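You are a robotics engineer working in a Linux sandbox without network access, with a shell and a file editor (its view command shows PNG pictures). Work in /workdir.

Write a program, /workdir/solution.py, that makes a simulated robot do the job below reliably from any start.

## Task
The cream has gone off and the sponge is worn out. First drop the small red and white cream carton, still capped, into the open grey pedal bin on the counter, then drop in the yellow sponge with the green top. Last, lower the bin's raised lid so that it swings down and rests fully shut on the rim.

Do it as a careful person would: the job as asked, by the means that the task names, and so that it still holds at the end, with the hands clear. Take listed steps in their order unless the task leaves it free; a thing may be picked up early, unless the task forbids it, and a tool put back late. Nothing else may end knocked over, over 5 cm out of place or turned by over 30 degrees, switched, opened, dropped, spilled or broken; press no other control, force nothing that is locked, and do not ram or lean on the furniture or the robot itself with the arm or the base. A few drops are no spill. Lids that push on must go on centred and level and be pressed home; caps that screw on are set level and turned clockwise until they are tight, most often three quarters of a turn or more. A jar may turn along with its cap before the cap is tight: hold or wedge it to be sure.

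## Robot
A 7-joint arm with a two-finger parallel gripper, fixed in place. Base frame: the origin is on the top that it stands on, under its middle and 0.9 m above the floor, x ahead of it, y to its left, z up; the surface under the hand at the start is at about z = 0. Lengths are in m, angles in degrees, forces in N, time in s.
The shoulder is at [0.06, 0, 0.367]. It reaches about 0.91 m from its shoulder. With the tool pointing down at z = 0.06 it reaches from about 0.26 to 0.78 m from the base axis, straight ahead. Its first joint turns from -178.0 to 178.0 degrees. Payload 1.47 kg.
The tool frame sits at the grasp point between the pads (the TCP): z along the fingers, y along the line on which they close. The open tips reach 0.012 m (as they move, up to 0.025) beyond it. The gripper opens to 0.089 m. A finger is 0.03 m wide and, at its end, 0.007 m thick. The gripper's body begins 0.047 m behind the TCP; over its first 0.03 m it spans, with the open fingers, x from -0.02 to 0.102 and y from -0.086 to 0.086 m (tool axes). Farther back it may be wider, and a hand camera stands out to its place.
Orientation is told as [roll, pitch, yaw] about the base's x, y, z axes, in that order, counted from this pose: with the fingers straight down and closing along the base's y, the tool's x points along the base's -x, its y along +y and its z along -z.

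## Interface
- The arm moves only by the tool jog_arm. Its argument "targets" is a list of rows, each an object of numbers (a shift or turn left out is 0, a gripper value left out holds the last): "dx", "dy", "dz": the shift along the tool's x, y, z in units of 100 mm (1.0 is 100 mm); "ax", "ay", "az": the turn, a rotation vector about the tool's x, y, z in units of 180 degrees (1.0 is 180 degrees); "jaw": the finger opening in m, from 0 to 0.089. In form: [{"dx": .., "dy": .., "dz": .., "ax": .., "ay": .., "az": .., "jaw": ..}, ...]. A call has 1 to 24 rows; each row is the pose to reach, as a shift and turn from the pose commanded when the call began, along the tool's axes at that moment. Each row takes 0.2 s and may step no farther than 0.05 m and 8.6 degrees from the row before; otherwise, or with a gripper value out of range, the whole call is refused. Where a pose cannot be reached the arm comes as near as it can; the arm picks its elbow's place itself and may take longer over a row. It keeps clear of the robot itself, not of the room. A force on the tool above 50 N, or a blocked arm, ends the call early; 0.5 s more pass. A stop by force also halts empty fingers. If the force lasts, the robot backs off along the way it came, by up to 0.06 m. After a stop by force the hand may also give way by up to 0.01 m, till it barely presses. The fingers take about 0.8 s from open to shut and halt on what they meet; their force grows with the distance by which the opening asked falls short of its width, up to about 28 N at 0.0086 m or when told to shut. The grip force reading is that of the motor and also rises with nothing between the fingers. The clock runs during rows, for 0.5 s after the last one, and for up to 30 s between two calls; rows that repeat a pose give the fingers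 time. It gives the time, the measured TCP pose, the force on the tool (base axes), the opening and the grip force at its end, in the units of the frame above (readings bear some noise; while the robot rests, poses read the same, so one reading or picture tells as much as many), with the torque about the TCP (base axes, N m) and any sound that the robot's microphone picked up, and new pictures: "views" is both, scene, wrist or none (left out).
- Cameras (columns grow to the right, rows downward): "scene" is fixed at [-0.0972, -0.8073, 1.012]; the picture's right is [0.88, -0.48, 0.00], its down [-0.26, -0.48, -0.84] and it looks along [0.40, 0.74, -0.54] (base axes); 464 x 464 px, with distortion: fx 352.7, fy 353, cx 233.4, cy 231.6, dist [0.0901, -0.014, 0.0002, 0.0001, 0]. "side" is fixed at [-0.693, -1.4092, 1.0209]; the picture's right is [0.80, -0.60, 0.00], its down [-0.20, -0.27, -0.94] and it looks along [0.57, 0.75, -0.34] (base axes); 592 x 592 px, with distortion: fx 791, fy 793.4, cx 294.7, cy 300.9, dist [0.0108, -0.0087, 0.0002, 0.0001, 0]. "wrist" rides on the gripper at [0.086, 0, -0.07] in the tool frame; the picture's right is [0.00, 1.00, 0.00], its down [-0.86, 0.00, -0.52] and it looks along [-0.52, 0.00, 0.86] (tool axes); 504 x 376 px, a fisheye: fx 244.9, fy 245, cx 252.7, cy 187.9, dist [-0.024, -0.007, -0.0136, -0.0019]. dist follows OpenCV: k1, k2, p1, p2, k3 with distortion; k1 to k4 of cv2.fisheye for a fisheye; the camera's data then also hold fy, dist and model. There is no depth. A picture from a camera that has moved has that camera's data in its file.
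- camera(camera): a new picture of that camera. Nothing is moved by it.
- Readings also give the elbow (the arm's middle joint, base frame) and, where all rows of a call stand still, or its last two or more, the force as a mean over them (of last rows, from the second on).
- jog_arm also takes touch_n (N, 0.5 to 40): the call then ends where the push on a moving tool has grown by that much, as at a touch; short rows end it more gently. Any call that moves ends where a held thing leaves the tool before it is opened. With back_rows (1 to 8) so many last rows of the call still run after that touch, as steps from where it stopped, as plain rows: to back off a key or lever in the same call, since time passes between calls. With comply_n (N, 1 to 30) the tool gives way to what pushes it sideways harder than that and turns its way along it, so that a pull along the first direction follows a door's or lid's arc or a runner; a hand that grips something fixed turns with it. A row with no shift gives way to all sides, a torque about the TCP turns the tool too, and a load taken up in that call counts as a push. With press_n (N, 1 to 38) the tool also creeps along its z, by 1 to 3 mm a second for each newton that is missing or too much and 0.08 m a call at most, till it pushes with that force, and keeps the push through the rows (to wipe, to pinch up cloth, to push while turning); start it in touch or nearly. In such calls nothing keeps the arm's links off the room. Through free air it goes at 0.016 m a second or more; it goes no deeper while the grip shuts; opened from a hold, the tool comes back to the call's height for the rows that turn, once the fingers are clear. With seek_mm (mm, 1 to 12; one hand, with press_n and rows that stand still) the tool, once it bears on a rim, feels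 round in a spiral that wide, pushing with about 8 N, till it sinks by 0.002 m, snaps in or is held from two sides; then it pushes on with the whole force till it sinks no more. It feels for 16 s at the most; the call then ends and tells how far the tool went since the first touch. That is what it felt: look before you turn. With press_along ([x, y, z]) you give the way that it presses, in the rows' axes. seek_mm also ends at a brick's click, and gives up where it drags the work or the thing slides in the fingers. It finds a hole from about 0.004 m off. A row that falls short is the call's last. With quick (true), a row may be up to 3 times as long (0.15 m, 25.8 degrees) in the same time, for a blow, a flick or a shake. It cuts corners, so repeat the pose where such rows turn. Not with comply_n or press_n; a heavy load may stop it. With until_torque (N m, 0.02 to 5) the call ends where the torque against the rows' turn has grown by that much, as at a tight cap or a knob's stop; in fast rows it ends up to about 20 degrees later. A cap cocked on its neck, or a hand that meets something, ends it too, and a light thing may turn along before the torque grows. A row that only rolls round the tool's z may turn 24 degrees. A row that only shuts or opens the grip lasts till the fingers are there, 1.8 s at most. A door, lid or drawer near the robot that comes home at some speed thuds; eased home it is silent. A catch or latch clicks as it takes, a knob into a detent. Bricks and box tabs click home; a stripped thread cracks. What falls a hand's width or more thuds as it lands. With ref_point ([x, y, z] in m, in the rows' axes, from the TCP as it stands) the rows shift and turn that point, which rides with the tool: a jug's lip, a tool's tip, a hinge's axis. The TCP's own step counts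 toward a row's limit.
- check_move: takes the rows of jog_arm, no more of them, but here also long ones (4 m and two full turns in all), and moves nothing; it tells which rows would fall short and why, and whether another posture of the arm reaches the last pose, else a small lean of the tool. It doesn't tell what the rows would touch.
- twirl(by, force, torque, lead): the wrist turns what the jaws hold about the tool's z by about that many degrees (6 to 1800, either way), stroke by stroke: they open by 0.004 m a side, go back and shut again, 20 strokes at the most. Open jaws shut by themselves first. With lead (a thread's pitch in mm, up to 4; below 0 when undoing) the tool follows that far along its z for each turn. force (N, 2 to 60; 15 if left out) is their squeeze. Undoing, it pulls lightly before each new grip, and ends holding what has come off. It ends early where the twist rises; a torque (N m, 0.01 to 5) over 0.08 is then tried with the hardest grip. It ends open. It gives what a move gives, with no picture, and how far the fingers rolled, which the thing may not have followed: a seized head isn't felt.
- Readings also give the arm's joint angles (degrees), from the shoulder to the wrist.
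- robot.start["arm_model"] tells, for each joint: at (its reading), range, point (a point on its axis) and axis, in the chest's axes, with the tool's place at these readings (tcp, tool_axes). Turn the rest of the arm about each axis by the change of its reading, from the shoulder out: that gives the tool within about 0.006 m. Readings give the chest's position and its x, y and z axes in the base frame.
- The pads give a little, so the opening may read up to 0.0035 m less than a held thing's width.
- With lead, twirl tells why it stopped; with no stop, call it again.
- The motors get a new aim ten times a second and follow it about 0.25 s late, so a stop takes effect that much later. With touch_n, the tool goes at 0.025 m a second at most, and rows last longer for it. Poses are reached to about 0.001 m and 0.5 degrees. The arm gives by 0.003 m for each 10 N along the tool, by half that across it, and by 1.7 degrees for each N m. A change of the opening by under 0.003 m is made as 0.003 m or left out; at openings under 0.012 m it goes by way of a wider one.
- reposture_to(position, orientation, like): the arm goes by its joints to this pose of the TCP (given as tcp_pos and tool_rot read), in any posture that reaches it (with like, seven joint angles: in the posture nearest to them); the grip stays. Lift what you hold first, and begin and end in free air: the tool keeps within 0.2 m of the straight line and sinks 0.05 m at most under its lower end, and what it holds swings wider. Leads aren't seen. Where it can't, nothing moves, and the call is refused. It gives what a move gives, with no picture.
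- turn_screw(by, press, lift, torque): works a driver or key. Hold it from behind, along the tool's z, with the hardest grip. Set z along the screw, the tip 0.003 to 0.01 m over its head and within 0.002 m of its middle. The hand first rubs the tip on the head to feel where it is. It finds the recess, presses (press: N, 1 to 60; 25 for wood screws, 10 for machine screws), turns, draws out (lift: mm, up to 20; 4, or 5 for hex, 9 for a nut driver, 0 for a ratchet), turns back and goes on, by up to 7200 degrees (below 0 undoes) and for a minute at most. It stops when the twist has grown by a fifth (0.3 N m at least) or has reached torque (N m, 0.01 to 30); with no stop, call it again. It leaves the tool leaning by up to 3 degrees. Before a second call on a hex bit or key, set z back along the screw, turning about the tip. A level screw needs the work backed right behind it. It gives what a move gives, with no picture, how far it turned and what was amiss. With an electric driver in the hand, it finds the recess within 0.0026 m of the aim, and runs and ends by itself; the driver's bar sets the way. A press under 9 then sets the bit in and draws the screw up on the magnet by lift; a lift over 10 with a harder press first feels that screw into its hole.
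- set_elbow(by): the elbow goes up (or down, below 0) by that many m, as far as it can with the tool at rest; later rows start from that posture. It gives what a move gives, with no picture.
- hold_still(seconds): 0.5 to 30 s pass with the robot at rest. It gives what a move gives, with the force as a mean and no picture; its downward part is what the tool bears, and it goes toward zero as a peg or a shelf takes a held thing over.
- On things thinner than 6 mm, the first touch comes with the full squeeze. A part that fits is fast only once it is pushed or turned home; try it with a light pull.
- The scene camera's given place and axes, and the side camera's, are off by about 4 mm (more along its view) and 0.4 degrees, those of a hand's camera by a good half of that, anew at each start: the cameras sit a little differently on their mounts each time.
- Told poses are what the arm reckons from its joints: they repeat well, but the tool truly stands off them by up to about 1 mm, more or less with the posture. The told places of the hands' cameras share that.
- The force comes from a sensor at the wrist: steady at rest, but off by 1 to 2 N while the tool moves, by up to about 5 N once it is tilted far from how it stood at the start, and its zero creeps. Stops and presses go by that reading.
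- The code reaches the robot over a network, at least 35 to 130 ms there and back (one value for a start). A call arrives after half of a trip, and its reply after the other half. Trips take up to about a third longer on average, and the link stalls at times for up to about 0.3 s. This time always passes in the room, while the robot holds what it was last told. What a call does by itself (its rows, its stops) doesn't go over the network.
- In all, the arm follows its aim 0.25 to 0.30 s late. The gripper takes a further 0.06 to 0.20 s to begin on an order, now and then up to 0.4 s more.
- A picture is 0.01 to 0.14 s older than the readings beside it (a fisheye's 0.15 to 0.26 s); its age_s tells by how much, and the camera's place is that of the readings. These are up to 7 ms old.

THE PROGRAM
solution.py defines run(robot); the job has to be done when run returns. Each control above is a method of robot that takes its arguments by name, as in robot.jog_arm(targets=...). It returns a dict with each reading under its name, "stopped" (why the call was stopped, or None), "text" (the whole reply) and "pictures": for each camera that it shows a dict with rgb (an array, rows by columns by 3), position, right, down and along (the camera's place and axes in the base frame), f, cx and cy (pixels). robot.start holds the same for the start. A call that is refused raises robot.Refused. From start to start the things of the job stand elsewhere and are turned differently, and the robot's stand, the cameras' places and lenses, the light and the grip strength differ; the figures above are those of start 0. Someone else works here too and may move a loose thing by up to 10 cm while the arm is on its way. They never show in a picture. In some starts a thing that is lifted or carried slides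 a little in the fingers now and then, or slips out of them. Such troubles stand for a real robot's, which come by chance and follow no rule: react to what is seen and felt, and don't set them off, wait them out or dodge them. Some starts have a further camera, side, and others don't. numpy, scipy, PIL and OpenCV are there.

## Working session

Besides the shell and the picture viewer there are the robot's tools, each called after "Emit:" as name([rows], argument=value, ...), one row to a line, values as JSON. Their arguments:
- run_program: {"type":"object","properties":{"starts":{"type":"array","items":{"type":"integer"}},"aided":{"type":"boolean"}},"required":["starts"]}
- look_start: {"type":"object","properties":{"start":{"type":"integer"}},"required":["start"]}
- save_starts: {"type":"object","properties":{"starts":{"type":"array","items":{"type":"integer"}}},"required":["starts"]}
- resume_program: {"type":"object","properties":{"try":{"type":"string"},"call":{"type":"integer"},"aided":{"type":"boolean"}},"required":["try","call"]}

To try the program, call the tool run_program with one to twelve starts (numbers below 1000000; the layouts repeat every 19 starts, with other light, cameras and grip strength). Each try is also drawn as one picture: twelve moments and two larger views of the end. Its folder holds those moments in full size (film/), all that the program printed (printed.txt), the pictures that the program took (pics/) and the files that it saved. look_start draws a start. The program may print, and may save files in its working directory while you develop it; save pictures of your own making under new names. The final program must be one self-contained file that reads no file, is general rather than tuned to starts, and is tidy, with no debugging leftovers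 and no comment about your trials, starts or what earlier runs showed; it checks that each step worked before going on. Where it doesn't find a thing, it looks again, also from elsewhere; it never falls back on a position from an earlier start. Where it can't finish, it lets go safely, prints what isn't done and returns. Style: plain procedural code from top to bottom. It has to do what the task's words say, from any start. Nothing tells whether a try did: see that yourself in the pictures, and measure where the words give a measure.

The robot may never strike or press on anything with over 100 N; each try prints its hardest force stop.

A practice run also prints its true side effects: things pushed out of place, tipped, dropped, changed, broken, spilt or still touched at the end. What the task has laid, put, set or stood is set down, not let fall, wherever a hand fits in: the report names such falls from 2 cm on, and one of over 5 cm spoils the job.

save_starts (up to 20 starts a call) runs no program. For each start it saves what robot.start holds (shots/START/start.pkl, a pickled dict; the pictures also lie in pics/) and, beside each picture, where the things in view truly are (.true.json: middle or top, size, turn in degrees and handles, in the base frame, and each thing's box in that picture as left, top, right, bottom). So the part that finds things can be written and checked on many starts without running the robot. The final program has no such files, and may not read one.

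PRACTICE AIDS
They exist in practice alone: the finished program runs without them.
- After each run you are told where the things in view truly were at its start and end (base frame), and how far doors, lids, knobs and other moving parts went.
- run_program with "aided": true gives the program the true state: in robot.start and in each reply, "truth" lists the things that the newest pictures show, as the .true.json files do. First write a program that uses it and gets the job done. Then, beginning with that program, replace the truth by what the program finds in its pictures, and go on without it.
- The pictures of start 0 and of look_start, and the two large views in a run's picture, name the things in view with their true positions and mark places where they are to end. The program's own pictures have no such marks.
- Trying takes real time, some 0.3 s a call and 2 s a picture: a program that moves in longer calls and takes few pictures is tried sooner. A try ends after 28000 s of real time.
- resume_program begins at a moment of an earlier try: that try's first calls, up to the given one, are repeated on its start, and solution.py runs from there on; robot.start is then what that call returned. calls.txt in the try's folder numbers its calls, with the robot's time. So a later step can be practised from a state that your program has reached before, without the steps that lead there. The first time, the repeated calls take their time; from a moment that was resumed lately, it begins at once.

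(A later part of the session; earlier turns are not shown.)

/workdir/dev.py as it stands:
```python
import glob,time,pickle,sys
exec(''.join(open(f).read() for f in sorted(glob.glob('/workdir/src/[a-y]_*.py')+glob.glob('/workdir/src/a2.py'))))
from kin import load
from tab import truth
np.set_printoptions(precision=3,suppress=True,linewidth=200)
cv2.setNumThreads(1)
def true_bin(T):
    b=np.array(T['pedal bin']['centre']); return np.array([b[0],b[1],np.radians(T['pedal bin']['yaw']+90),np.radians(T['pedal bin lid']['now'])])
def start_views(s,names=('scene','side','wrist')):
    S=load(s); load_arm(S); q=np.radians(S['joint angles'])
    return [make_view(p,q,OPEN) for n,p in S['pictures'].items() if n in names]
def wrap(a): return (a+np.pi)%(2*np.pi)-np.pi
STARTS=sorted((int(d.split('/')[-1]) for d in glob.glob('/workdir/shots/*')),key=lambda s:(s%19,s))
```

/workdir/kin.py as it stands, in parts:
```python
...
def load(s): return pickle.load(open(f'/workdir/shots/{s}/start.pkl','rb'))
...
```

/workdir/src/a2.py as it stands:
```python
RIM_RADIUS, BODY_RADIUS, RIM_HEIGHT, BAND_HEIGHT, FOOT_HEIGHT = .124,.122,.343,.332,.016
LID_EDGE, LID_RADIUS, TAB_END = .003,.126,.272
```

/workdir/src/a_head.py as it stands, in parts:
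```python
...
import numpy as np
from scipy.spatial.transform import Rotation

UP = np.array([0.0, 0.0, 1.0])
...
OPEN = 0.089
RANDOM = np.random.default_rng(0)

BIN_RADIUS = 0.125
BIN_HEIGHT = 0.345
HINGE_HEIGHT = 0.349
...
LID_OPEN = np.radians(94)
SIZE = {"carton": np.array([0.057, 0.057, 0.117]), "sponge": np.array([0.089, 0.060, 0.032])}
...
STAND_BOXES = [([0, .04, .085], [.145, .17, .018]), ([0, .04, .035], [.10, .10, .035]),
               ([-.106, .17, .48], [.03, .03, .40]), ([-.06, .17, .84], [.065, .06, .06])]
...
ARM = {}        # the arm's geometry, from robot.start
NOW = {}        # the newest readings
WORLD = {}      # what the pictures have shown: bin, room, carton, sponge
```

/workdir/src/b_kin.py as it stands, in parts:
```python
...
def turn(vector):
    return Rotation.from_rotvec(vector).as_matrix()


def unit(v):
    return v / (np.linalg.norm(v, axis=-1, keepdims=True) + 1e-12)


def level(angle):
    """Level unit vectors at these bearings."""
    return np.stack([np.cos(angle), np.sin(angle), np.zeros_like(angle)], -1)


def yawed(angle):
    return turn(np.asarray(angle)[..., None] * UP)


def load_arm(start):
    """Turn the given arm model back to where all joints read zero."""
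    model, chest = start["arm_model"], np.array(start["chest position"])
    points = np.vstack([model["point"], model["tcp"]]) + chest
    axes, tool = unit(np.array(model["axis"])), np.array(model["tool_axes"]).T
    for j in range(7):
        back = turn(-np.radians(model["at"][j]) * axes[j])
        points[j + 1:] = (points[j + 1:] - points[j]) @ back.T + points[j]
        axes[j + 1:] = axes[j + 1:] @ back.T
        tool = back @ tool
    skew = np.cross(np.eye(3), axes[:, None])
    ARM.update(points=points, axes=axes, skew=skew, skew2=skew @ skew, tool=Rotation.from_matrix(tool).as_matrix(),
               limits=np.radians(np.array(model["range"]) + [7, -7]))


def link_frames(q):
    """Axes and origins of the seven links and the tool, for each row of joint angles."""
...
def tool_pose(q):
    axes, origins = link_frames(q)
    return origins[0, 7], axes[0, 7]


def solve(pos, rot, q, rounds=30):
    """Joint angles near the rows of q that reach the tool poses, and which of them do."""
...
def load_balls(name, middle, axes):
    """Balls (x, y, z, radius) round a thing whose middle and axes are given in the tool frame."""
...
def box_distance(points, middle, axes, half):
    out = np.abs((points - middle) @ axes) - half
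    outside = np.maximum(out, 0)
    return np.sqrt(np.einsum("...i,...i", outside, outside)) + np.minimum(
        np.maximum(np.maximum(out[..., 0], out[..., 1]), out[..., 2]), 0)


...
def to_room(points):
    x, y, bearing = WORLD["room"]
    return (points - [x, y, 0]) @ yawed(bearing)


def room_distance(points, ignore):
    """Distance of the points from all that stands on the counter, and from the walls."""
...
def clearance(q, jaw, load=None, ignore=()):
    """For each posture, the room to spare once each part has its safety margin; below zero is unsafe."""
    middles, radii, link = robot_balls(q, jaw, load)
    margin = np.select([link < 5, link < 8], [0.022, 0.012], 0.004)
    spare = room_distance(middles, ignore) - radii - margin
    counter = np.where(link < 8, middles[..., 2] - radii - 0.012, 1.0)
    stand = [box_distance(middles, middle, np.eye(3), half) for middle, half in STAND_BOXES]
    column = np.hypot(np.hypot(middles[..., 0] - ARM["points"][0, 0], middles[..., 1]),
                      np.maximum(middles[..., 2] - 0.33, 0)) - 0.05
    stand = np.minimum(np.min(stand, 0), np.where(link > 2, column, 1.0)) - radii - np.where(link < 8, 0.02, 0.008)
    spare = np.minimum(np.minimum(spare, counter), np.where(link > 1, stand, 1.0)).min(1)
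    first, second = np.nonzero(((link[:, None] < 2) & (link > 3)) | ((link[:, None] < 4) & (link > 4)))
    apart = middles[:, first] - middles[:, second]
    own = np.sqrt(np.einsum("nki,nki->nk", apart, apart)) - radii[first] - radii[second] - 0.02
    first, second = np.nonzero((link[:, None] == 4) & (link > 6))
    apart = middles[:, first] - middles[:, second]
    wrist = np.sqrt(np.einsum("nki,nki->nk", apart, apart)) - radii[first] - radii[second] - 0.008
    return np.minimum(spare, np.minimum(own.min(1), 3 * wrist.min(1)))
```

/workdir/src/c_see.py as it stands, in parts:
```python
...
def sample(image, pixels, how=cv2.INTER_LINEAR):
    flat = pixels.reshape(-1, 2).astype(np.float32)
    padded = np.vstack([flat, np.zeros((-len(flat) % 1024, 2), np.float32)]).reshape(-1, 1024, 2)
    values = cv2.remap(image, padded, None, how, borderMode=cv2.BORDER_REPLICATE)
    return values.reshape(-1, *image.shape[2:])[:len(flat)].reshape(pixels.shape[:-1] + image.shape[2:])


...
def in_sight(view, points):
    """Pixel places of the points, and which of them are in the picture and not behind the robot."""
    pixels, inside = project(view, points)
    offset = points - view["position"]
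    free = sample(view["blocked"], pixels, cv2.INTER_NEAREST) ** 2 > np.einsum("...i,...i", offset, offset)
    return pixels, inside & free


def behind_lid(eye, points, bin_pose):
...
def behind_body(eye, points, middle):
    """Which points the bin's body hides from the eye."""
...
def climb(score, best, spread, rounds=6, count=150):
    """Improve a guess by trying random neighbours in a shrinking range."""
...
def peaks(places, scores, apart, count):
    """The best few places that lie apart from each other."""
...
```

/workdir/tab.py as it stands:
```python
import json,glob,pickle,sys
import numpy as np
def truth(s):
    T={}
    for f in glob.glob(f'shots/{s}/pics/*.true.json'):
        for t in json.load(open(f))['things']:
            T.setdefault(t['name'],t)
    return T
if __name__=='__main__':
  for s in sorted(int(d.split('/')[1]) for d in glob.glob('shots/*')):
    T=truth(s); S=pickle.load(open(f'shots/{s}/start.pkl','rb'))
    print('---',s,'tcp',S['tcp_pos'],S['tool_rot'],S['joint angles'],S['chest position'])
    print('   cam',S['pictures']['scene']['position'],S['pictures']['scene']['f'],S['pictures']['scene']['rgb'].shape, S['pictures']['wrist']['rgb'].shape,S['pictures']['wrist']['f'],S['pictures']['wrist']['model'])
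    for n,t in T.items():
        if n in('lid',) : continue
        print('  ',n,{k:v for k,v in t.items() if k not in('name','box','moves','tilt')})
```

```bash
cd /workdir; cat > src/d_things.py <<'E'
# ---------------------------------------------------------------- the carton and the sponge

def colour_maps(view):
    """For each pixel, from -1 to 1, how well it suits each kind of face (see face_points)."""
    if "colours" not in view:
        rgb = cv2.GaussianBlur(view["rgb"].astype(np.float32), (0, 0), 0.6)
        r, g, b = np.moveaxis(rgb, 2, 0)
        spots = np.c_[np.mgrid[0.04:0.6:0.02, 0.04:0.7:0.02].reshape(2, -1).T, np.zeros(28 * 33)]
        spots = spots @ yawed(WORLD["room"][2]).T + [*WORLD["room"][:2], 0]
        pixels, seen = in_sight(view, spots)
        seen &= ~behind_body(view["position"], spots, WORLD["bin"])
        wood = np.percentile(sample(g.copy(), pixels[seen]), 60) if seen.sum() > 20 else np.percentile(g, 35)
        red = np.clip(np.log((r + 12) / (np.maximum(g, b) + 12) / 1.95) / 0.2, -1, 1)
        green = np.clip((np.log((g + 8) / (np.maximum(r, b) + 8)) - 0.03) / 0.12, -1, 1)
        light = np.clip(np.log((g + 6) / (wood + 6) / 1.9) / 0.25, -1, 1)
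        yellow = np.minimum(np.clip(np.log((np.minimum(r, g) + 10) / (b + 10) / 1.45) / 0.15, -1, 1),
                            np.clip(np.log((g + 10) / (r + 10) / 0.68) / 0.08, -1, 1))
        yellow = np.minimum(yellow, np.clip(light + 0.8, -1, 1))
        cap = np.maximum(yellow, np.clip((g - 225) / 15, -1, 1))
        view["colours"] = np.dstack([np.maximum(red, np.minimum(cap, 0)), cap, np.maximum(red, light),
                                     green, np.maximum(yellow, green), yellow])
    return view["colours"]


def face_points(name, count):
    """Points over a thing's faces: places, normals, weights and the kind of face.

    Kinds: 0 red, 1 the cap, 2 printed card, 3 green, 4 yellow or green, 5 yellow.
    """
    size, rows = SIZE[name], []
    steps = (np.mgrid[:count, :count].reshape(2, -1).T + 0.5) / count - 0.5
    for axis in range(3):
        for side in (-1, 1):
            places = np.insert(steps, axis, side / 2, axis=1) * size
            weights = np.full(len(steps), size.prod() / size[axis] / len(steps))
            kinds = np.full(len(steps), 2 if name == "carton" else 5 if (axis, side) == (2, -1) else 4)
            if (axis, side) == (2, 1):
                weights *= 2
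                kinds[:] = 3 if name == "sponge" else np.where(np.hypot(*places[:, :2].T) < 0.02, 2, 0)
            rows.append(np.c_[places, np.tile(side * np.eye(3)[axis], (len(steps), 1)), weights, kinds])
    if name == "carton":
        rows.append([[x, y, size[2] / 2 + 0.015, 0, 0, 1, 4e-4, 1] for x in (-.005, .005) for y in (-.005, .005)])
    rows = np.vstack(rows)
    return rows[:, :3], rows[:, 3:6], rows[:, 6], rows[:, 7].astype(int)


def resting(name, places, lie):
    """Middles and axes of the thing at these places (x, y, turn), tipped over its x axis by lie quarter turns."""
    tipped = turn([lie * np.pi / 2, 0, 0])
    height = np.abs(tipped[2]) @ SIZE[name] / 2 + (0.016 if (name, lie) == ("carton", 2) else 0)
    return np.c_[places[:, :2], np.full(len(places), height)], yawed(places[:, 2]) @ tipped


def thing_match(views, name, places, lie, count=5):
    """How well the thing's colours fit the pictures at these places, and how much of it is seen."""
    local, normals, weights, kinds = face_points(name, count)
    middles, axes = resting(name, places, lie)
    points = middles[:, None] + local @ axes.transpose(0, 2, 1)
    total, amount = np.zeros(len(places)), np.zeros(len(places))
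    for view in views:
        eye = view["position"]
        sight = np.einsum("ni,nij->nj", unit(eye - middles), axes)
        pixels, seen = in_sight(view, points)
        seen &= ~behind_body(eye, points, WORLD["bin"]) & ~behind_lid(eye, points, WORLD["bin"])
        share = np.maximum(sight @ normals.T, 0) * weights * seen / 0.01
        maps = colour_maps(view)
        for kind in np.unique(kinds):
            part = kinds == kind
            total += (share[:, part] * sample(maps[..., kind].copy(), pixels[:, part])).sum(1)
        amount += share.sum(1)
    return total, amount


def fit_thing(views, name, near=None, lies=(0,)):
    """Places where the thing may be, best first: (score, share of the seen part that fits, middle, axes)."""
    grid = np.mgrid[0.0:0.86:0.01, 0.02:1.1:0.01].reshape(2, -1).T
    grid = np.c_[grid, np.full(len(grid), 0.02)] @ yawed(WORLD["room"][2]).T + [*WORLD["room"][:2], 0]
    grid = grid[(room_distance(grid, SIZE) > 0.012) & (np.hypot(*(grid[:, :2] - WORLD["bin"][:2]).T) > 0.14)]
    if near is not None:
        grid = grid[np.hypot(*(grid[:, :2] - near[:2]).T) < 0.16]
    results = []
    for lie in lies:
        middles, _ = resting(name, grid, lie)
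        key = 0 if name == "carton" else 5 if lie == 2 else 3
        hint = np.zeros(len(grid))
        for view in views:
            middle = grid.mean(0) if near is None else near
            width = view["f"] * (0.03 if lie == 0 else 0.07) / np.linalg.norm(view["position"] - middle)
            nearby = cv2.blur((colour_maps(view)[..., key] > 0.2).astype(np.float32), (int(width) + 1,) * 2)
            pixels, seen = in_sight(view, middles * [1, 1, 2 if lie == 0 else 1])
            hint += np.sqrt(np.maximum(sample(nearby, pixels), 0)) * seen
        turns = np.arange(0, np.pi * (2 if lie == 1 else 0.5 if name == "carton" else 1), np.pi / 8)
        offsets = np.mgrid[-2:3, -2:3].reshape(2, -1).T * (0.008 if lie == 0 else 0.018)
        for place in peaks(np.c_[grid[:, :2], hint], hint, 0.07, 4 if near is None else 2):
            if place[2] > 0.15:
                trials = np.array([[*(place[:2] + offset), angle] for offset in offsets for angle in turns])
                best = trials[thing_match(views, name, trials, lie, 4)[0].argmax()]
                best, _ = climb(lambda p: thing_match(views, name, p, lie, 6)[0], best, [.008, .008, .2], 4, 50)
                best, _ = climb(lambda p: thing_match(views, name, p, lie, 14)[0], best, [.002, .002, .06], 3, 30)
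                score, amount = (value[0] for value in thing_match(views, name, best[None], lie, 14))
                middle, axes = resting(name, best[None], lie)
                results.append((score, score / max(amount, 0.3), middle[0], axes[0]))
    return sorted(results, key=lambda result: -result[0])


E
cat >> dev.py <<'E'
ROOMS={0:(45,.7),1:(0,.8),2:(90,.7),3:(0,.8),4:(90,.8),5:(135,.85),6:(0,.75),7:(135,.8),8:(45,.75),9:(45,.5),10:(0,.8),11:(135,.85),12:(0,.9),13:(0,.8),14:(0,.75),15:(0,.85),16:(0,.85),17:(135,.75),18:(0,.8)}
def true_room(s):
    b,w=ROOMS[s%19]; b=np.radians(b); return np.r_[(-.14*level(b)-w*level(b+np.pi/2))[:2],b]
def true_thing(t):
    if 'corners' in t:
        c=np.array(t['corners'])[:,:2]; e=[c[1]-c[0],c[2]-c[1]]; e=max(e,key=np.linalg.norm); return np.r_[t['centre'][:2],np.arctan2(e[1],e[0])]
    return np.r_[t['centre'][:2],np.radians(t['yaw'])]
def true_world(s):
    T=truth(s); WORLD.clear(); WORLD.update(room=true_room(s),bin=true_bin(T))
    for n,k in (('carton','heavy cream carton'),('sponge','sponge')):
        if k in T: m,a=resting(n,true_thing(T[k])[None],0); WORLD[n]=(m[0],a[0])
def thing_err(n,r,tr):
    per=np.pi/2 if n=='carton' else np.pi
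    a=np.arctan2(r[3][1,0],r[3][0,0])-np.arctan2(tr[1][1,0],tr[1][0,0]); a=(a+per/2)%per-per/2
    return '%s %4.0f sc %.2f sh %.2f'%(((r[2]-tr[0])*1000).round(),np.degrees(a),r[0],r[1])
E
cat > t.py <<'E'
from dev import *
for s in STARTS[int(sys.argv[1])::2]:
    V=start_views(s,('scene','wrist')); true_world(s); t=time.time(); o=[]
    for n in SIZE:
        R=fit_thing(V,n)
        o.append(thing_err(n,R[0],WORLD[n])+' | '+' '.join('%.2f'%r[0] for r in R[1:2]) if R and n in WORLD else 'none')
    print(s,' || '.join(o),'t %.1f'%(time.time()-t),flush=True)
E
export OMP_NUM_THREADS=1 OPENBLAS_NUM_THREADS=1; (timeout 400 python3 t.py 0 > o0.txt 2>&1 & timeout 400 python3 t.py 1 > o1.txt 2>&1; wait); cat o0.txt o1.txt
```

```text
0 [1. 2. 0.]    3 sc 0.98 sh 0.45 | 0.95 || [-0.  5.  0.]    1 sc 2.05 sh 0.93 | 2.05 t 1.8
1 [-12.  -2.   0.]    0 sc 1.46 sh 0.65 | 1.41 || [-16.   4.   0.]  -11 sc 0.90 sh 0.75 | 0.90 t 1.3
2 [-3. -0.  0.]    1 sc 1.54 sh 0.76 | 1.54 || [-1. -2.  0.]    0 sc 2.18 sh 0.98 | 2.15 t 1.9
3 [-2. -4.  0.]  -13 sc 1.32 sh 0.66 | 1.32 || [-13.  -4.   0.]    2 sc 1.08 sh 0.98 | 0.90 t 1.4
4 [-3.  2.  0.]   19 sc 0.24 sh 0.25 |  || [-0.  5.  0.]    1 sc 1.09 sh 1.00 | 1.09 t 1.1
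42 [ 5. -5.  0.]   -1 sc 0.39 sh 0.39 |  || [ 6. -6.  0.]    1 sc 1.09 sh 0.98 | 1.09 t 1.3
24 [ 2. -4.  0.]    9 sc 0.92 sh 0.76 | 0.91 || [ 1. -0.  0.]    0 sc 2.06 sh 0.92 | 2.02 t 1.3
25 [-1. -8.  0.]    1 sc 1.75 sh 0.77 | 1.75 || [-4. -4.  0.]   -4 sc 1.29 sh 0.79 | 1.19 t 1.8
26 [-8. -7.  0.]    9 sc 0.61 sh 0.45 | 0.61 || [-3. -1.  0.]   -0 sc 2.01 sh 0.91 | 2.01 t 1.6
27 [-3.  5.  0.]   -5 sc 0.93 sh 0.43 | 0.93 || [-3.  3.  0.]    1 sc 2.02 sh 0.92 | 1.39 t 1.4
28 [0. 1. 0.]    2 sc 1.37 sh 0.72 | 1.37 || [-1. -2.  0.]   -1 sc 1.82 sh 0.93 | 1.43 t 1.5
10 [5. 1. 0.]   -0 sc 1.43 sh 0.65 | 1.43 || [6. 2. 0.]    1 sc 1.57 sh 0.89 | 1.15 t 1.8
11 [-3.  5.  0.]    3 sc 1.46 sh 0.80 | 1.11 || [-4.  0.  0.]   -1 sc 2.07 sh 0.97 | 2.07 t 1.4
12 [ 1. -4.  0.]   -0 sc 1.49 sh 0.69 | 0.90 || [ 1. -5.  0.]   -1 sc 1.74 sh 0.95 | 1.74 t 1.1
13 [-5.  3.  0.]    1 sc 1.38 sh 0.67 | 1.38 || [-7.  9.  0.]    2 sc 1.08 sh 0.98 | 1.07 t 1.3
14 [-3. -5.  0.]    8 sc 0.91 sh 0.65 | 0.77 || [-3.  3.  0.]   -2 sc 2.03 sh 0.97 | 2.03 t 1.4
15 [-4. -8.  0.]    2 sc 1.43 sh 0.69 | 1.40 || [-12.  -8.   0.]   -0 sc 1.09 sh 0.97 | 1.09 t 1.3
16 [-4. -8.  0.]    1 sc 1.95 sh 0.88 | 1.95 || [-6. -4.  0.]    3 sc 1.38 sh 0.96 | 1.11 t 1.4
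17 [-6.  4.  0.]    1 sc 0.82 sh 0.67 | 0.80 || [-2.  0.  0.]   -1 sc 2.16 sh 0.98 | 2.16 t 2.1
18 [-4.  2.  0.]   -3 sc 1.52 sh 0.70 | 1.46 || [-1.  5.  0.]   -3 sc 1.42 sh 0.93 | 1.42 t 1.5
19 [ 0. -5.  0.]    2 sc 1.20 sh 0.61 | 1.18 || [-3.  1.  0.]   -2 sc 1.43 sh 0.75 | 1.43 t 1.6
20 [-4. -0.  0.]    2 sc 1.02 sh 0.47 | 1.01 || [-4. 11.  0.]    0 sc 1.10 sh 0.80 | 1.10 t 1.8
21 [-2.  3.  0.]   -0 sc 1.32 sh 0.69 | 1.27 || [4. 1. 0.]    2 sc 2.03 sh 0.91 | 1.58 t 1.4
22 [-2. -6.  0.]    2 sc 1.10 sh 0.55 | -0.01 || [-2. -9.  0.]    0 sc 0.97 sh 0.87 | 0.62 t 1.4
23 [-2.  2.  0.]    1 sc 0.42 sh 0.46 |  || [-2.  5.  0.]    0 sc 1.11 sh 0.99 | 1.11 t 0.9
5 [-8. -8.  0.]    0 sc 0.93 sh 0.78 | 0.93 || [-7. -4.  0.]    0 sc 2.12 sh 0.96 | 1.76 t 1.6
6 [-5. -4.  0.]   -2 sc 1.85 sh 0.81 | 1.85 || [-6.  2.  0.]   -9 sc 1.07 sh 0.67 | 0.92 t 1.8
7 [-16.  -9.   0.]  -41 sc 0.43 sh 0.31 | 0.32 || [-4.  3.  0.]    0 sc 2.13 sh 0.97 | 2.13 t 1.9
8 [2. 3. 0.]   -1 sc 1.29 sh 0.63 | 1.07 || [1. 6. 0.]    1 sc 2.05 sh 0.93 | 1.51 t 1.6
9 [-1. -5.  0.]    0 sc 1.52 sh 0.72 | 1.37 || [-4. -7.  0.]   -2 sc 1.98 sh 0.93 | 1.03 t 1.9
47 [ 2. -0.  0.]    2 sc 1.15 sh 0.58 | 1.14 || [ 1. -0.  0.]   -0 sc 1.58 sh 0.94 | 1.58 t 1.7
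29 [4. 1. 0.]    4 sc 1.47 sh 0.67 | 1.47 || [9. 6. 0.]    4 sc 1.73 sh 0.95 | 1.57 t 1.1
30 [11. 10.  0.]    2 sc 1.15 sh 0.57 | 1.15 || [5. 6. 0.]   -1 sc 1.77 sh 0.84 | 1.77 t 1.5
31 [ 1. -5.  0.]   -0 sc 1.88 sh 0.88 | 1.88 || [ 1. -5.  0.]   -1 sc 1.74 sh 0.96 | 1.74 t 1.6
32 [-4.  1.  0.]    1 sc 1.57 sh 0.76 | 1.57 || [-8. -2.  0.]    2 sc 1.09 sh 0.98 | 1.09 t 1.3
33 [-0.  2.  0.]    2 sc 1.61 sh 0.73 | 1.61 || [-0.  2.  0.]    0 sc 2.00 sh 0.97 | 2.00 t 1.6
34 [-0.  0.  0.]   -5 sc 1.33 sh 0.58 | 1.33 || [5. 6. 0.]    1 sc 1.08 sh 0.98 | 1.08 t 1.5
35 [-3. -3.  0.]   -0 sc 1.69 sh 0.78 | 1.58 || [1. 0. 0.]    2 sc 1.51 sh 0.94 | 0.97 t 1.6
36 [-12.  -8.   0.]   -2 sc 0.33 sh 0.29 | 0.06 || [-8. -3.  0.]    1 sc 2.17 sh 0.97 | 1.11 t 1.2
37 [-4. -4.  0.]   -2 sc 1.06 sh 0.48 | 0.97 || [7. 3. 0.]   -2 sc 1.47 sh 0.86 | 0.76 t 1.6
```

```bash
cd /workdir; python3 - <<'E'
import re
s=open('src/b_kin.py').read()
s=s.replace('''limits=np.radians(np.array(model["range"]) + [7, -7]))''','''limits=np.radians(np.clip(np.array(model["range"]) + [7, -7], *EASY_RANGE)))''')
s=s.replace("[0.022, 0.012], 0.004)","[0.022, 0.012], 0.004)")
s=s.replace("- radii - np.where(link < 8, 0.02, 0.008)","- radii - np.select([link < 5, link < 8], [0.04, 0.02], 0.008)")
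open('src/b_kin.py','w').write(s)
s=open('src/a_head.py').read()
s=s.replace('RANDOM = np.random.default_rng(0)\n','''RANDOM = np.random.default_rng(0)
# Joint angles (degrees) between which the arm is neither stretched out nor folded onto its own hand.
EASY_RANGE = np.array([[-180, -180, -180, 33, -180, -75, -180], [180, 180, 180, 180, 180, 150, 180]])[..., None]
''').replace('from scipy.spatial.transform','from scipy.sparse.csgraph import dijkstra\nfrom scipy.spatial.transform')
open('src/a_head.py','w').write(s)
E
cat > src/e_plan.py <<'E'
# ---------------------------------------------------------------- planning

def tool_axes(z, y):
    """Tool orientations with the fingers along z that close as nearly along y as they can."""
    z = unit(z)
    x = unit(np.cross(y, z))
    return np.stack([x, np.cross(z, x), z], -1)


def postures(pos, rot):
    """For each tool pose one posture that reaches it, drawn at random, and which poses are reached."""
    count = len(pos)
    seeds = np.tile(np.radians([0.0, 0, 0, 95, 0, 80, 0]), (count, 1))
    seeds[:, 0] = np.arctan2(pos[:, 1], pos[:, 0] - ARM["points"][0, 0])
    seeds[:, 6] = RANDOM.uniform(-2.5, 2.5, count)
    swivel = RANDOM.normal(0, 0.6, count)
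    seeds[:, 0] += swivel
    seeds[:, 2] -= swivel
    seeds[::3] = NOW["q"]
    return solve(pos, rot, seeds + RANDOM.normal(0, 0.35, seeds.shape), 25)


def effort(a, b):
    """A measure of the way between postures."""
    return np.linalg.norm((a - b) * [1, 1, 0.8, 0.8, 0.5, 0.5, 0.3], axis=-1)


def strain(q):
    """How awkward postures are: near the ends of the joints' ranges, or with the arm twisted."""
    left = np.minimum(q - ARM["limits"][:, 0], ARM["limits"][:, 1] - q)
    return (np.maximum(0.25 - left, 0) * 3).sum(-1) + 0.3 * (np.maximum(np.abs(q[..., [2, 4]]) - 1.2, 0)).sum(-1)


def cramped(spare):
    return 40 * np.maximum(0.03 - spare, 0)


def carrying_safety(q, load):
    """Above zero where a load that slipped would land on the bare counter or in the bin."""
    axes, origins = link_frames(q)
    middle = origins[:, 7] + axes[:, 7] @ load[:, :3].mean(0)
    below = middle * [1, 1, 0] + 0.085 * UP
    off_stand = box_distance(below, STAND_BOXES[0][0], np.eye(3), STAND_BOXES[0][1]) - 0.05
    local = to_room(middle)
    return np.min([off_stand, local[:, 0] - 0.08, 0.55 - local[:, 0], 0.1 * (-axes[:, 7, 2, 2] - 0.25)], 0)


def find_way(goals, costs, jaw, load, ignore):
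    """The cheapest safe chain of postures from the present one to one of the goals, and that goal's index."""
    start = NOW["q"]
    picks = goals[RANDOM.integers(len(goals), size=700)]
    between = start + RANDOM.uniform(0, 1, (700, 1)) * (picks - start)
    between[:100], between[100:200] = start, picks[100:200]
    axes, origins = link_frames(between[:400])
    shifts = RANDOM.normal([0, 0, 0.1], 0.08, (400, 3)) * RANDOM.uniform(0.5, 2, (400, 1))
    between[:400] = solve(origins[:, 7] + shifts, axes[:, 7], between[:400], 5)[0]
    between[400:] = np.clip(between[400:] + RANDOM.normal(0, 0.4, (300, 7)), *ARM["limits"].T)
    for extra, careful in ((0.015, True), (0.0, True), (0.0, False)):
        def spare(q):
            room = clearance(q, jaw, load, ignore) - extra
            return np.minimum(room, carrying_safety(q, load)) if careful and load is not None else room

        nodes = np.vstack([start, goals, RANDOM.permutation(between[spare(between) > 0.003])[:160]])
        at_node = np.minimum(spare(nodes), 0)
        graph = effort(nodes[:, None], nodes) + 0.5
        proven = set()
        for _ in range(350):
            lengths, before = dijkstra(graph, indices=0, return_predecessors=True)
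            totals = lengths[1:len(goals) + 1] + costs
            if not np.isfinite(totals.min()):
                break
            chain = [totals.argmin() + 1]
            while chain[0]:
                chain.insert(0, before[chain[0]])
            for a, b in zip(chain, chain[1:]):
                if (a, b) not in proven:
                    sweep = np.abs(nodes[b] - nodes[a]) @ [0.6, 0.6, 0.4, 0.45, 0.2, 0.25, 0.08]
                    share = np.linspace(0, 1, int(sweep / 0.03) + 4)[1:-1]
                    needed = np.minimum(0, np.minimum(at_node[a] + 0.06 * sweep * share,
                                                      at_node[b] + 0.06 * sweep * (1 - share)))
                    if (spare(nodes[a] + share[:, None] * (nodes[b] - nodes[a])) < needed - 0.002).any():
                        graph[a, b] = graph[b, a] = np.inf
                        break
                    proven.add((a, b))
            else:
                return nodes[chain], chain[-1] - 1
    return None, None


def choose(q, costs, count=8):
    """Indices of the most promising goals."""
    totals = costs + effort(q, NOW["q"])
    order = np.argsort(totals)[:count]
    return order[np.isfinite(totals[order])]


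def view_goals(target, distances, heights):
    """Postures from which the hand's camera looks at the target, with their costs."""
    count = 1200
    height = RANDOM.uniform(*np.radians(heights), count)
    toward = np.cos(height)[:, None] * level(RANDOM.uniform(0, 2 * np.pi, count)) + np.sin(height)[:, None] * UP
    eye = target + toward * RANDOM.uniform(*distances, (count, 1))
    rot = tool_axes(-toward, level(RANDOM.uniform(0, 2 * np.pi, count))) @ turn([0, np.radians(25), 0])
    pos = eye - rot @ ARM["eye"]
    keep = (np.linalg.norm(pos - ARM["points"][0], axis=1) < 0.85) & (rot[:, 2, 2] < 0)
    q, reached = postures(pos[keep], rot[keep])
    q, eye = q[reached], eye[keep][reached]
    spare = clearance(q, OPEN)
    return q, eye, np.where(spare > 0.01, strain(q) + cramped(spare - 0.02), np.inf)


def grasp_goals(name):
    """Postures above the thing from which the hand can go straight down onto it, their costs and the grasps."""
    middle, axes = WORLD[name]
    count = 900
    sides = [i for i in range(3) if abs(axes[2, i]) < 0.5 and SIZE[name][i] < 0.07]
    across = axes.T[RANDOM.choice(sides, count)] * RANDOM.choice([-1, 1], (count, 1))
    lean = np.clip(RANDOM.normal(0, 0.4, count), -0.9, 0.9) * (RANDOM.uniform(size=count) < 0.7)
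    rot = tool_axes(turn(across * lean[:, None]) @ -UP, across)
    pos = grasp_point(name, rot)
    above = pos - HOVER * rot[:, :, 2]
    q, reached = postures(above, rot)
    q, pos, rot, lean = q[reached], pos[reached], rot[reached], lean[reached]
    spare, costs, step = clearance(q, OPEN), strain(q) + 2.5 * np.abs(lean), q
    for shift, jaw in ((-HOVER / 2 * rot[:, :, 2], OPEN), (0, OPEN), (0.06 * UP, 0.06), (LIFT * UP, 0.06)):
        step, reached = solve(pos + shift, rot, step, 12)
        spare = np.where(reached, np.minimum(spare, clearance(step, jaw, None, [name])), -1)
        costs += strain(step) / 4
    return q, np.where(spare > 0, costs + cramped(spare), np.inf), rot


def grasp_point(name, rot):
    """Where the tool goes to take the thing: as deep as the counter and the gripper's body allow."""
    middle, axes = WORLD[name]
    top = middle[2] + np.abs(axes[2]) @ SIZE[name] / 2
    lowest = 0.004 + 0.023 * np.abs(rot[..., 2, 2]) + 0.015 * np.abs(rot[..., 2, 0])
    depth = 0.022 if abs(axes[2, 2]) > 0.5 else 0.026
    return middle * [1, 1, 0] + np.maximum(top - depth, lowest)[..., None] * UP


def drop_goals(load, jaw):
    """Postures that hold the load in or just over the bin's mouth, with their costs."""
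    count = 2500
    tilt = np.radians(RANDOM.uniform(0, 70, count))
    outward = np.arctan2(WORLD["bin"][1], WORLD["bin"][0] - ARM["points"][0, 0]) + RANDOM.normal(0, 0.8, count)
    rot = tool_axes(np.sin(tilt)[:, None] * level(outward) - np.cos(tilt)[:, None] * UP,
                    level(RANDOM.uniform(0, 2 * np.pi, count)))
    aside = RANDOM.uniform(0, 0.035, count)
    height = RANDOM.uniform(0.26, 0.46, count)
    middle = [*WORLD["bin"][:2], 0] + aside[:, None] * level(RANDOM.uniform(0, 2 * np.pi, count)) + height[:, None] * UP
    q, reached = postures(middle - rot @ load[:, :3].mean(0), rot)
    q, costs = q[reached], (1.5 * tilt + 15 * aside + 12 * height)[reached]
    spare = np.minimum(clearance(q, jaw, load + [0, 0, 0, 0.012]), clearance(q, OPEN))
    return q, np.where(spare > 0.003, costs + strain(q) + cramped(spare), np.inf)


E
cat >> src/a2.py <<'E'
HOVER, LIFT = .10, .12
E
cat > t.py <<'E'
from dev import *
for s in range(int(sys.argv[1]),19,2):
    S=load(s); load_arm(S); ARM['eye']=np.array([.086,0,-.07]); true_world(s); NOW['q']=np.radians(S['joint angles']); o=[];t=time.time()
    if s==9: WORLD['bin'][3]=LID_OPEN; NOW['q']=np.radians([60,-40,0,100,0,110,0.])
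    def go(tag,q,c,jaw,ld,ign=()):
        i=choose(q,c)
        if not len(i): o.append(tag+' NOGOAL'); return
        w,k=find_way(q[i],c[i],jaw,ld,ign)
        if w is None: o.append(tag+' NOWAY'); return
        NOW['q']=w[-1]; p,R=tool_pose(w[-1])
        o.append('%s n%d legs%d z%.2f tilt%.0f cl%.3f'%(tag,np.isfinite(c).sum(),len(w)-1,p[2],np.degrees(np.arccos(-R[2,2])),clearance(w[-1],jaw,ld,ign)[0])); return i[k]
    q,eye,c=view_goals(np.r_[WORLD['bin'][:2],.38],(.35,.55),(25,75)); go('look',q,c,OPEN,None)
    for n in SIZE:
        q,c,rot=grasp_goals(n); k=go(n,q,c,OPEN,None)
        if k is None: continue
        R=rot[k]; p=grasp_point(n,R); m,a=WORLD.pop(n); ld=load_balls(n,(m-p)@R,R.T@a)
        NOW['q']=solve(p+LIFT*UP,R,NOW['q'])[0][0]
        q,c=drop_goals(ld,.055); go('drop',q,c,.055,ld)
    print(s,' | '.join(o),'t %.1f'%(time.time()-t),flush=True)
E
export OMP_NUM_THREADS=1 OPENBLAS_NUM_THREADS=1; (timeout 400 python3 t.py 0 > o0.txt 2>&1 & timeout 400 python3 t.py 1 > o1.txt 2>&1; wait); cat o0.txt o1.txt
```

```text
0 look n185 legs1 z0.66 tilt26 cl0.054 | carton n33 legs1 z0.19 tilt4 cl0.015 | drop n203 legs2 z0.46 tilt5 cl0.037 | sponge n257 legs2 z0.13 tilt11 cl0.070 | drop n148 legs3 z0.46 tilt3 cl0.038 t 21.0
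2 look n155 legs1 z0.65 tilt30 cl0.085 | carton NOWAY | sponge n316 legs1 z0.13 tilt13 cl0.053 | drop n248 legs2 z0.43 tilt8 cl0.026 t 25.1
4 look n186 legs1 z0.62 tilt64 cl0.077 | carton n470 legs2 z0.19 tilt0 cl0.049 | drop n375 legs2 z0.37 tilt13 cl0.024 | sponge NOWAY t 22.9
6 look n152 legs1 z0.67 tilt33 cl0.101 | carton n478 legs1 z0.19 tilt0 cl0.049 | drop n665 legs2 z0.33 tilt15 cl0.029 | sponge NOGOAL t 11.1
8 look n208 legs1 z0.62 tilt16 cl0.093 | carton n413 legs1 z0.19 tilt0 cl0.049 | drop NOWAY | sponge n428 legs2 z0.13 tilt0 cl0.029 | drop n1032 legs2 z0.32 tilt7 cl0.045 t 21.3
10 look n165 legs1 z0.58 tilt50 cl0.064 | carton n557 legs1 z0.19 tilt0 cl0.049 | drop NOWAY | sponge NOWAY t 25.3
12 look n133 legs1 z0.62 tilt36 cl0.067 | carton n528 legs2 z0.19 tilt0 cl0.043 | drop n168 legs2 z0.36 tilt39 cl0.025 | sponge n460 legs2 z0.13 tilt0 cl0.049 | drop n125 legs2 z0.38 tilt43 cl0.024 t 22.0
14 look n157 legs1 z0.60 tilt36 cl0.105 | carton n353 legs1 z0.19 tilt0 cl0.028 | drop n1215 legs2 z0.34 tilt8 cl0.038 | sponge n547 legs2 z0.13 tilt0 cl0.053 | drop n1138 legs2 z0.33 tilt7 cl0.036 t 26.7
16 look n180 legs1 z0.76 tilt48 cl0.055 | carton n536 legs2 z0.19 tilt0 cl0.047 | drop NOWAY | sponge n543 legs2 z0.13 tilt0 cl0.028 | drop n1112 legs2 z0.34 tilt5 cl0.053 t 27.1
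18 look n176 legs1 z0.62 tilt71 cl0.067 | carton n533 legs1 z0.19 tilt0 cl0.033 | drop NOWAY | sponge n541 legs1 z0.13 tilt12 cl0.075 | drop n921 legs2 z0.32 tilt7 cl0.031 t 25.2
1 look n194 legs1 z0.60 tilt33 cl0.121 | carton n26 legs2 z0.19 tilt11 cl0.046 | drop n629 legs2 z0.34 tilt18 cl0.041 | sponge NOWAY t 30.2
3 look n161 legs1 z0.56 tilt39 cl0.057 | carton n175 legs1 z0.19 tilt19 cl0.043 | drop n184 legs2 z0.39 tilt41 cl0.039 | sponge NOGOAL t 18.5
5 look n105 legs1 z0.58 tilt44 cl0.064 | carton n234 legs1 z0.19 tilt0 cl0.030 | drop n356 legs2 z0.34 tilt22 cl0.033 | sponge NOWAY t 18.2
7 look n126 legs1 z0.63 tilt50 cl0.074 | carton NOGOAL | sponge n376 legs1 z0.13 tilt1 cl0.065 | drop n995 legs2 z0.30 tilt4 cl0.021 t 9.6
9 look n182 legs1 z0.73 tilt42 cl0.076 | carton n26 legs2 z0.19 tilt12 cl0.016 | drop NOWAY | sponge NOGOAL t 16.7
11 look n115 legs1 z0.63 tilt51 cl0.123 | carton n414 legs1 z0.19 tilt0 cl0.032 | drop n461 legs2 z0.38 tilt21 cl0.047 | sponge NOWAY t 18.2
13 look n180 legs1 z0.62 tilt18 cl0.092 | carton n188 legs1 z0.19 tilt14 cl0.041 | drop n736 legs2 z0.36 tilt13 cl0.041 | sponge NOWAY t 25.0
15 look n148 legs1 z0.65 tilt28 cl0.061 | carton n576 legs1 z0.19 tilt0 cl0.049 | drop n515 legs2 z0.34 tilt9 cl0.036 | sponge n585 legs2 z0.13 tilt0 cl0.051 | drop NOWAY t 27.1
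17 look n129 legs1 z0.59 tilt44 cl0.100 | carton n99 legs2 z0.19 tilt3 cl0.040 | drop NOWAY | sponge n505 legs2 z0.13 tilt0 cl0.073 | drop n983 legs2 z0.31 tilt3 cl0.024 t 17.4
```

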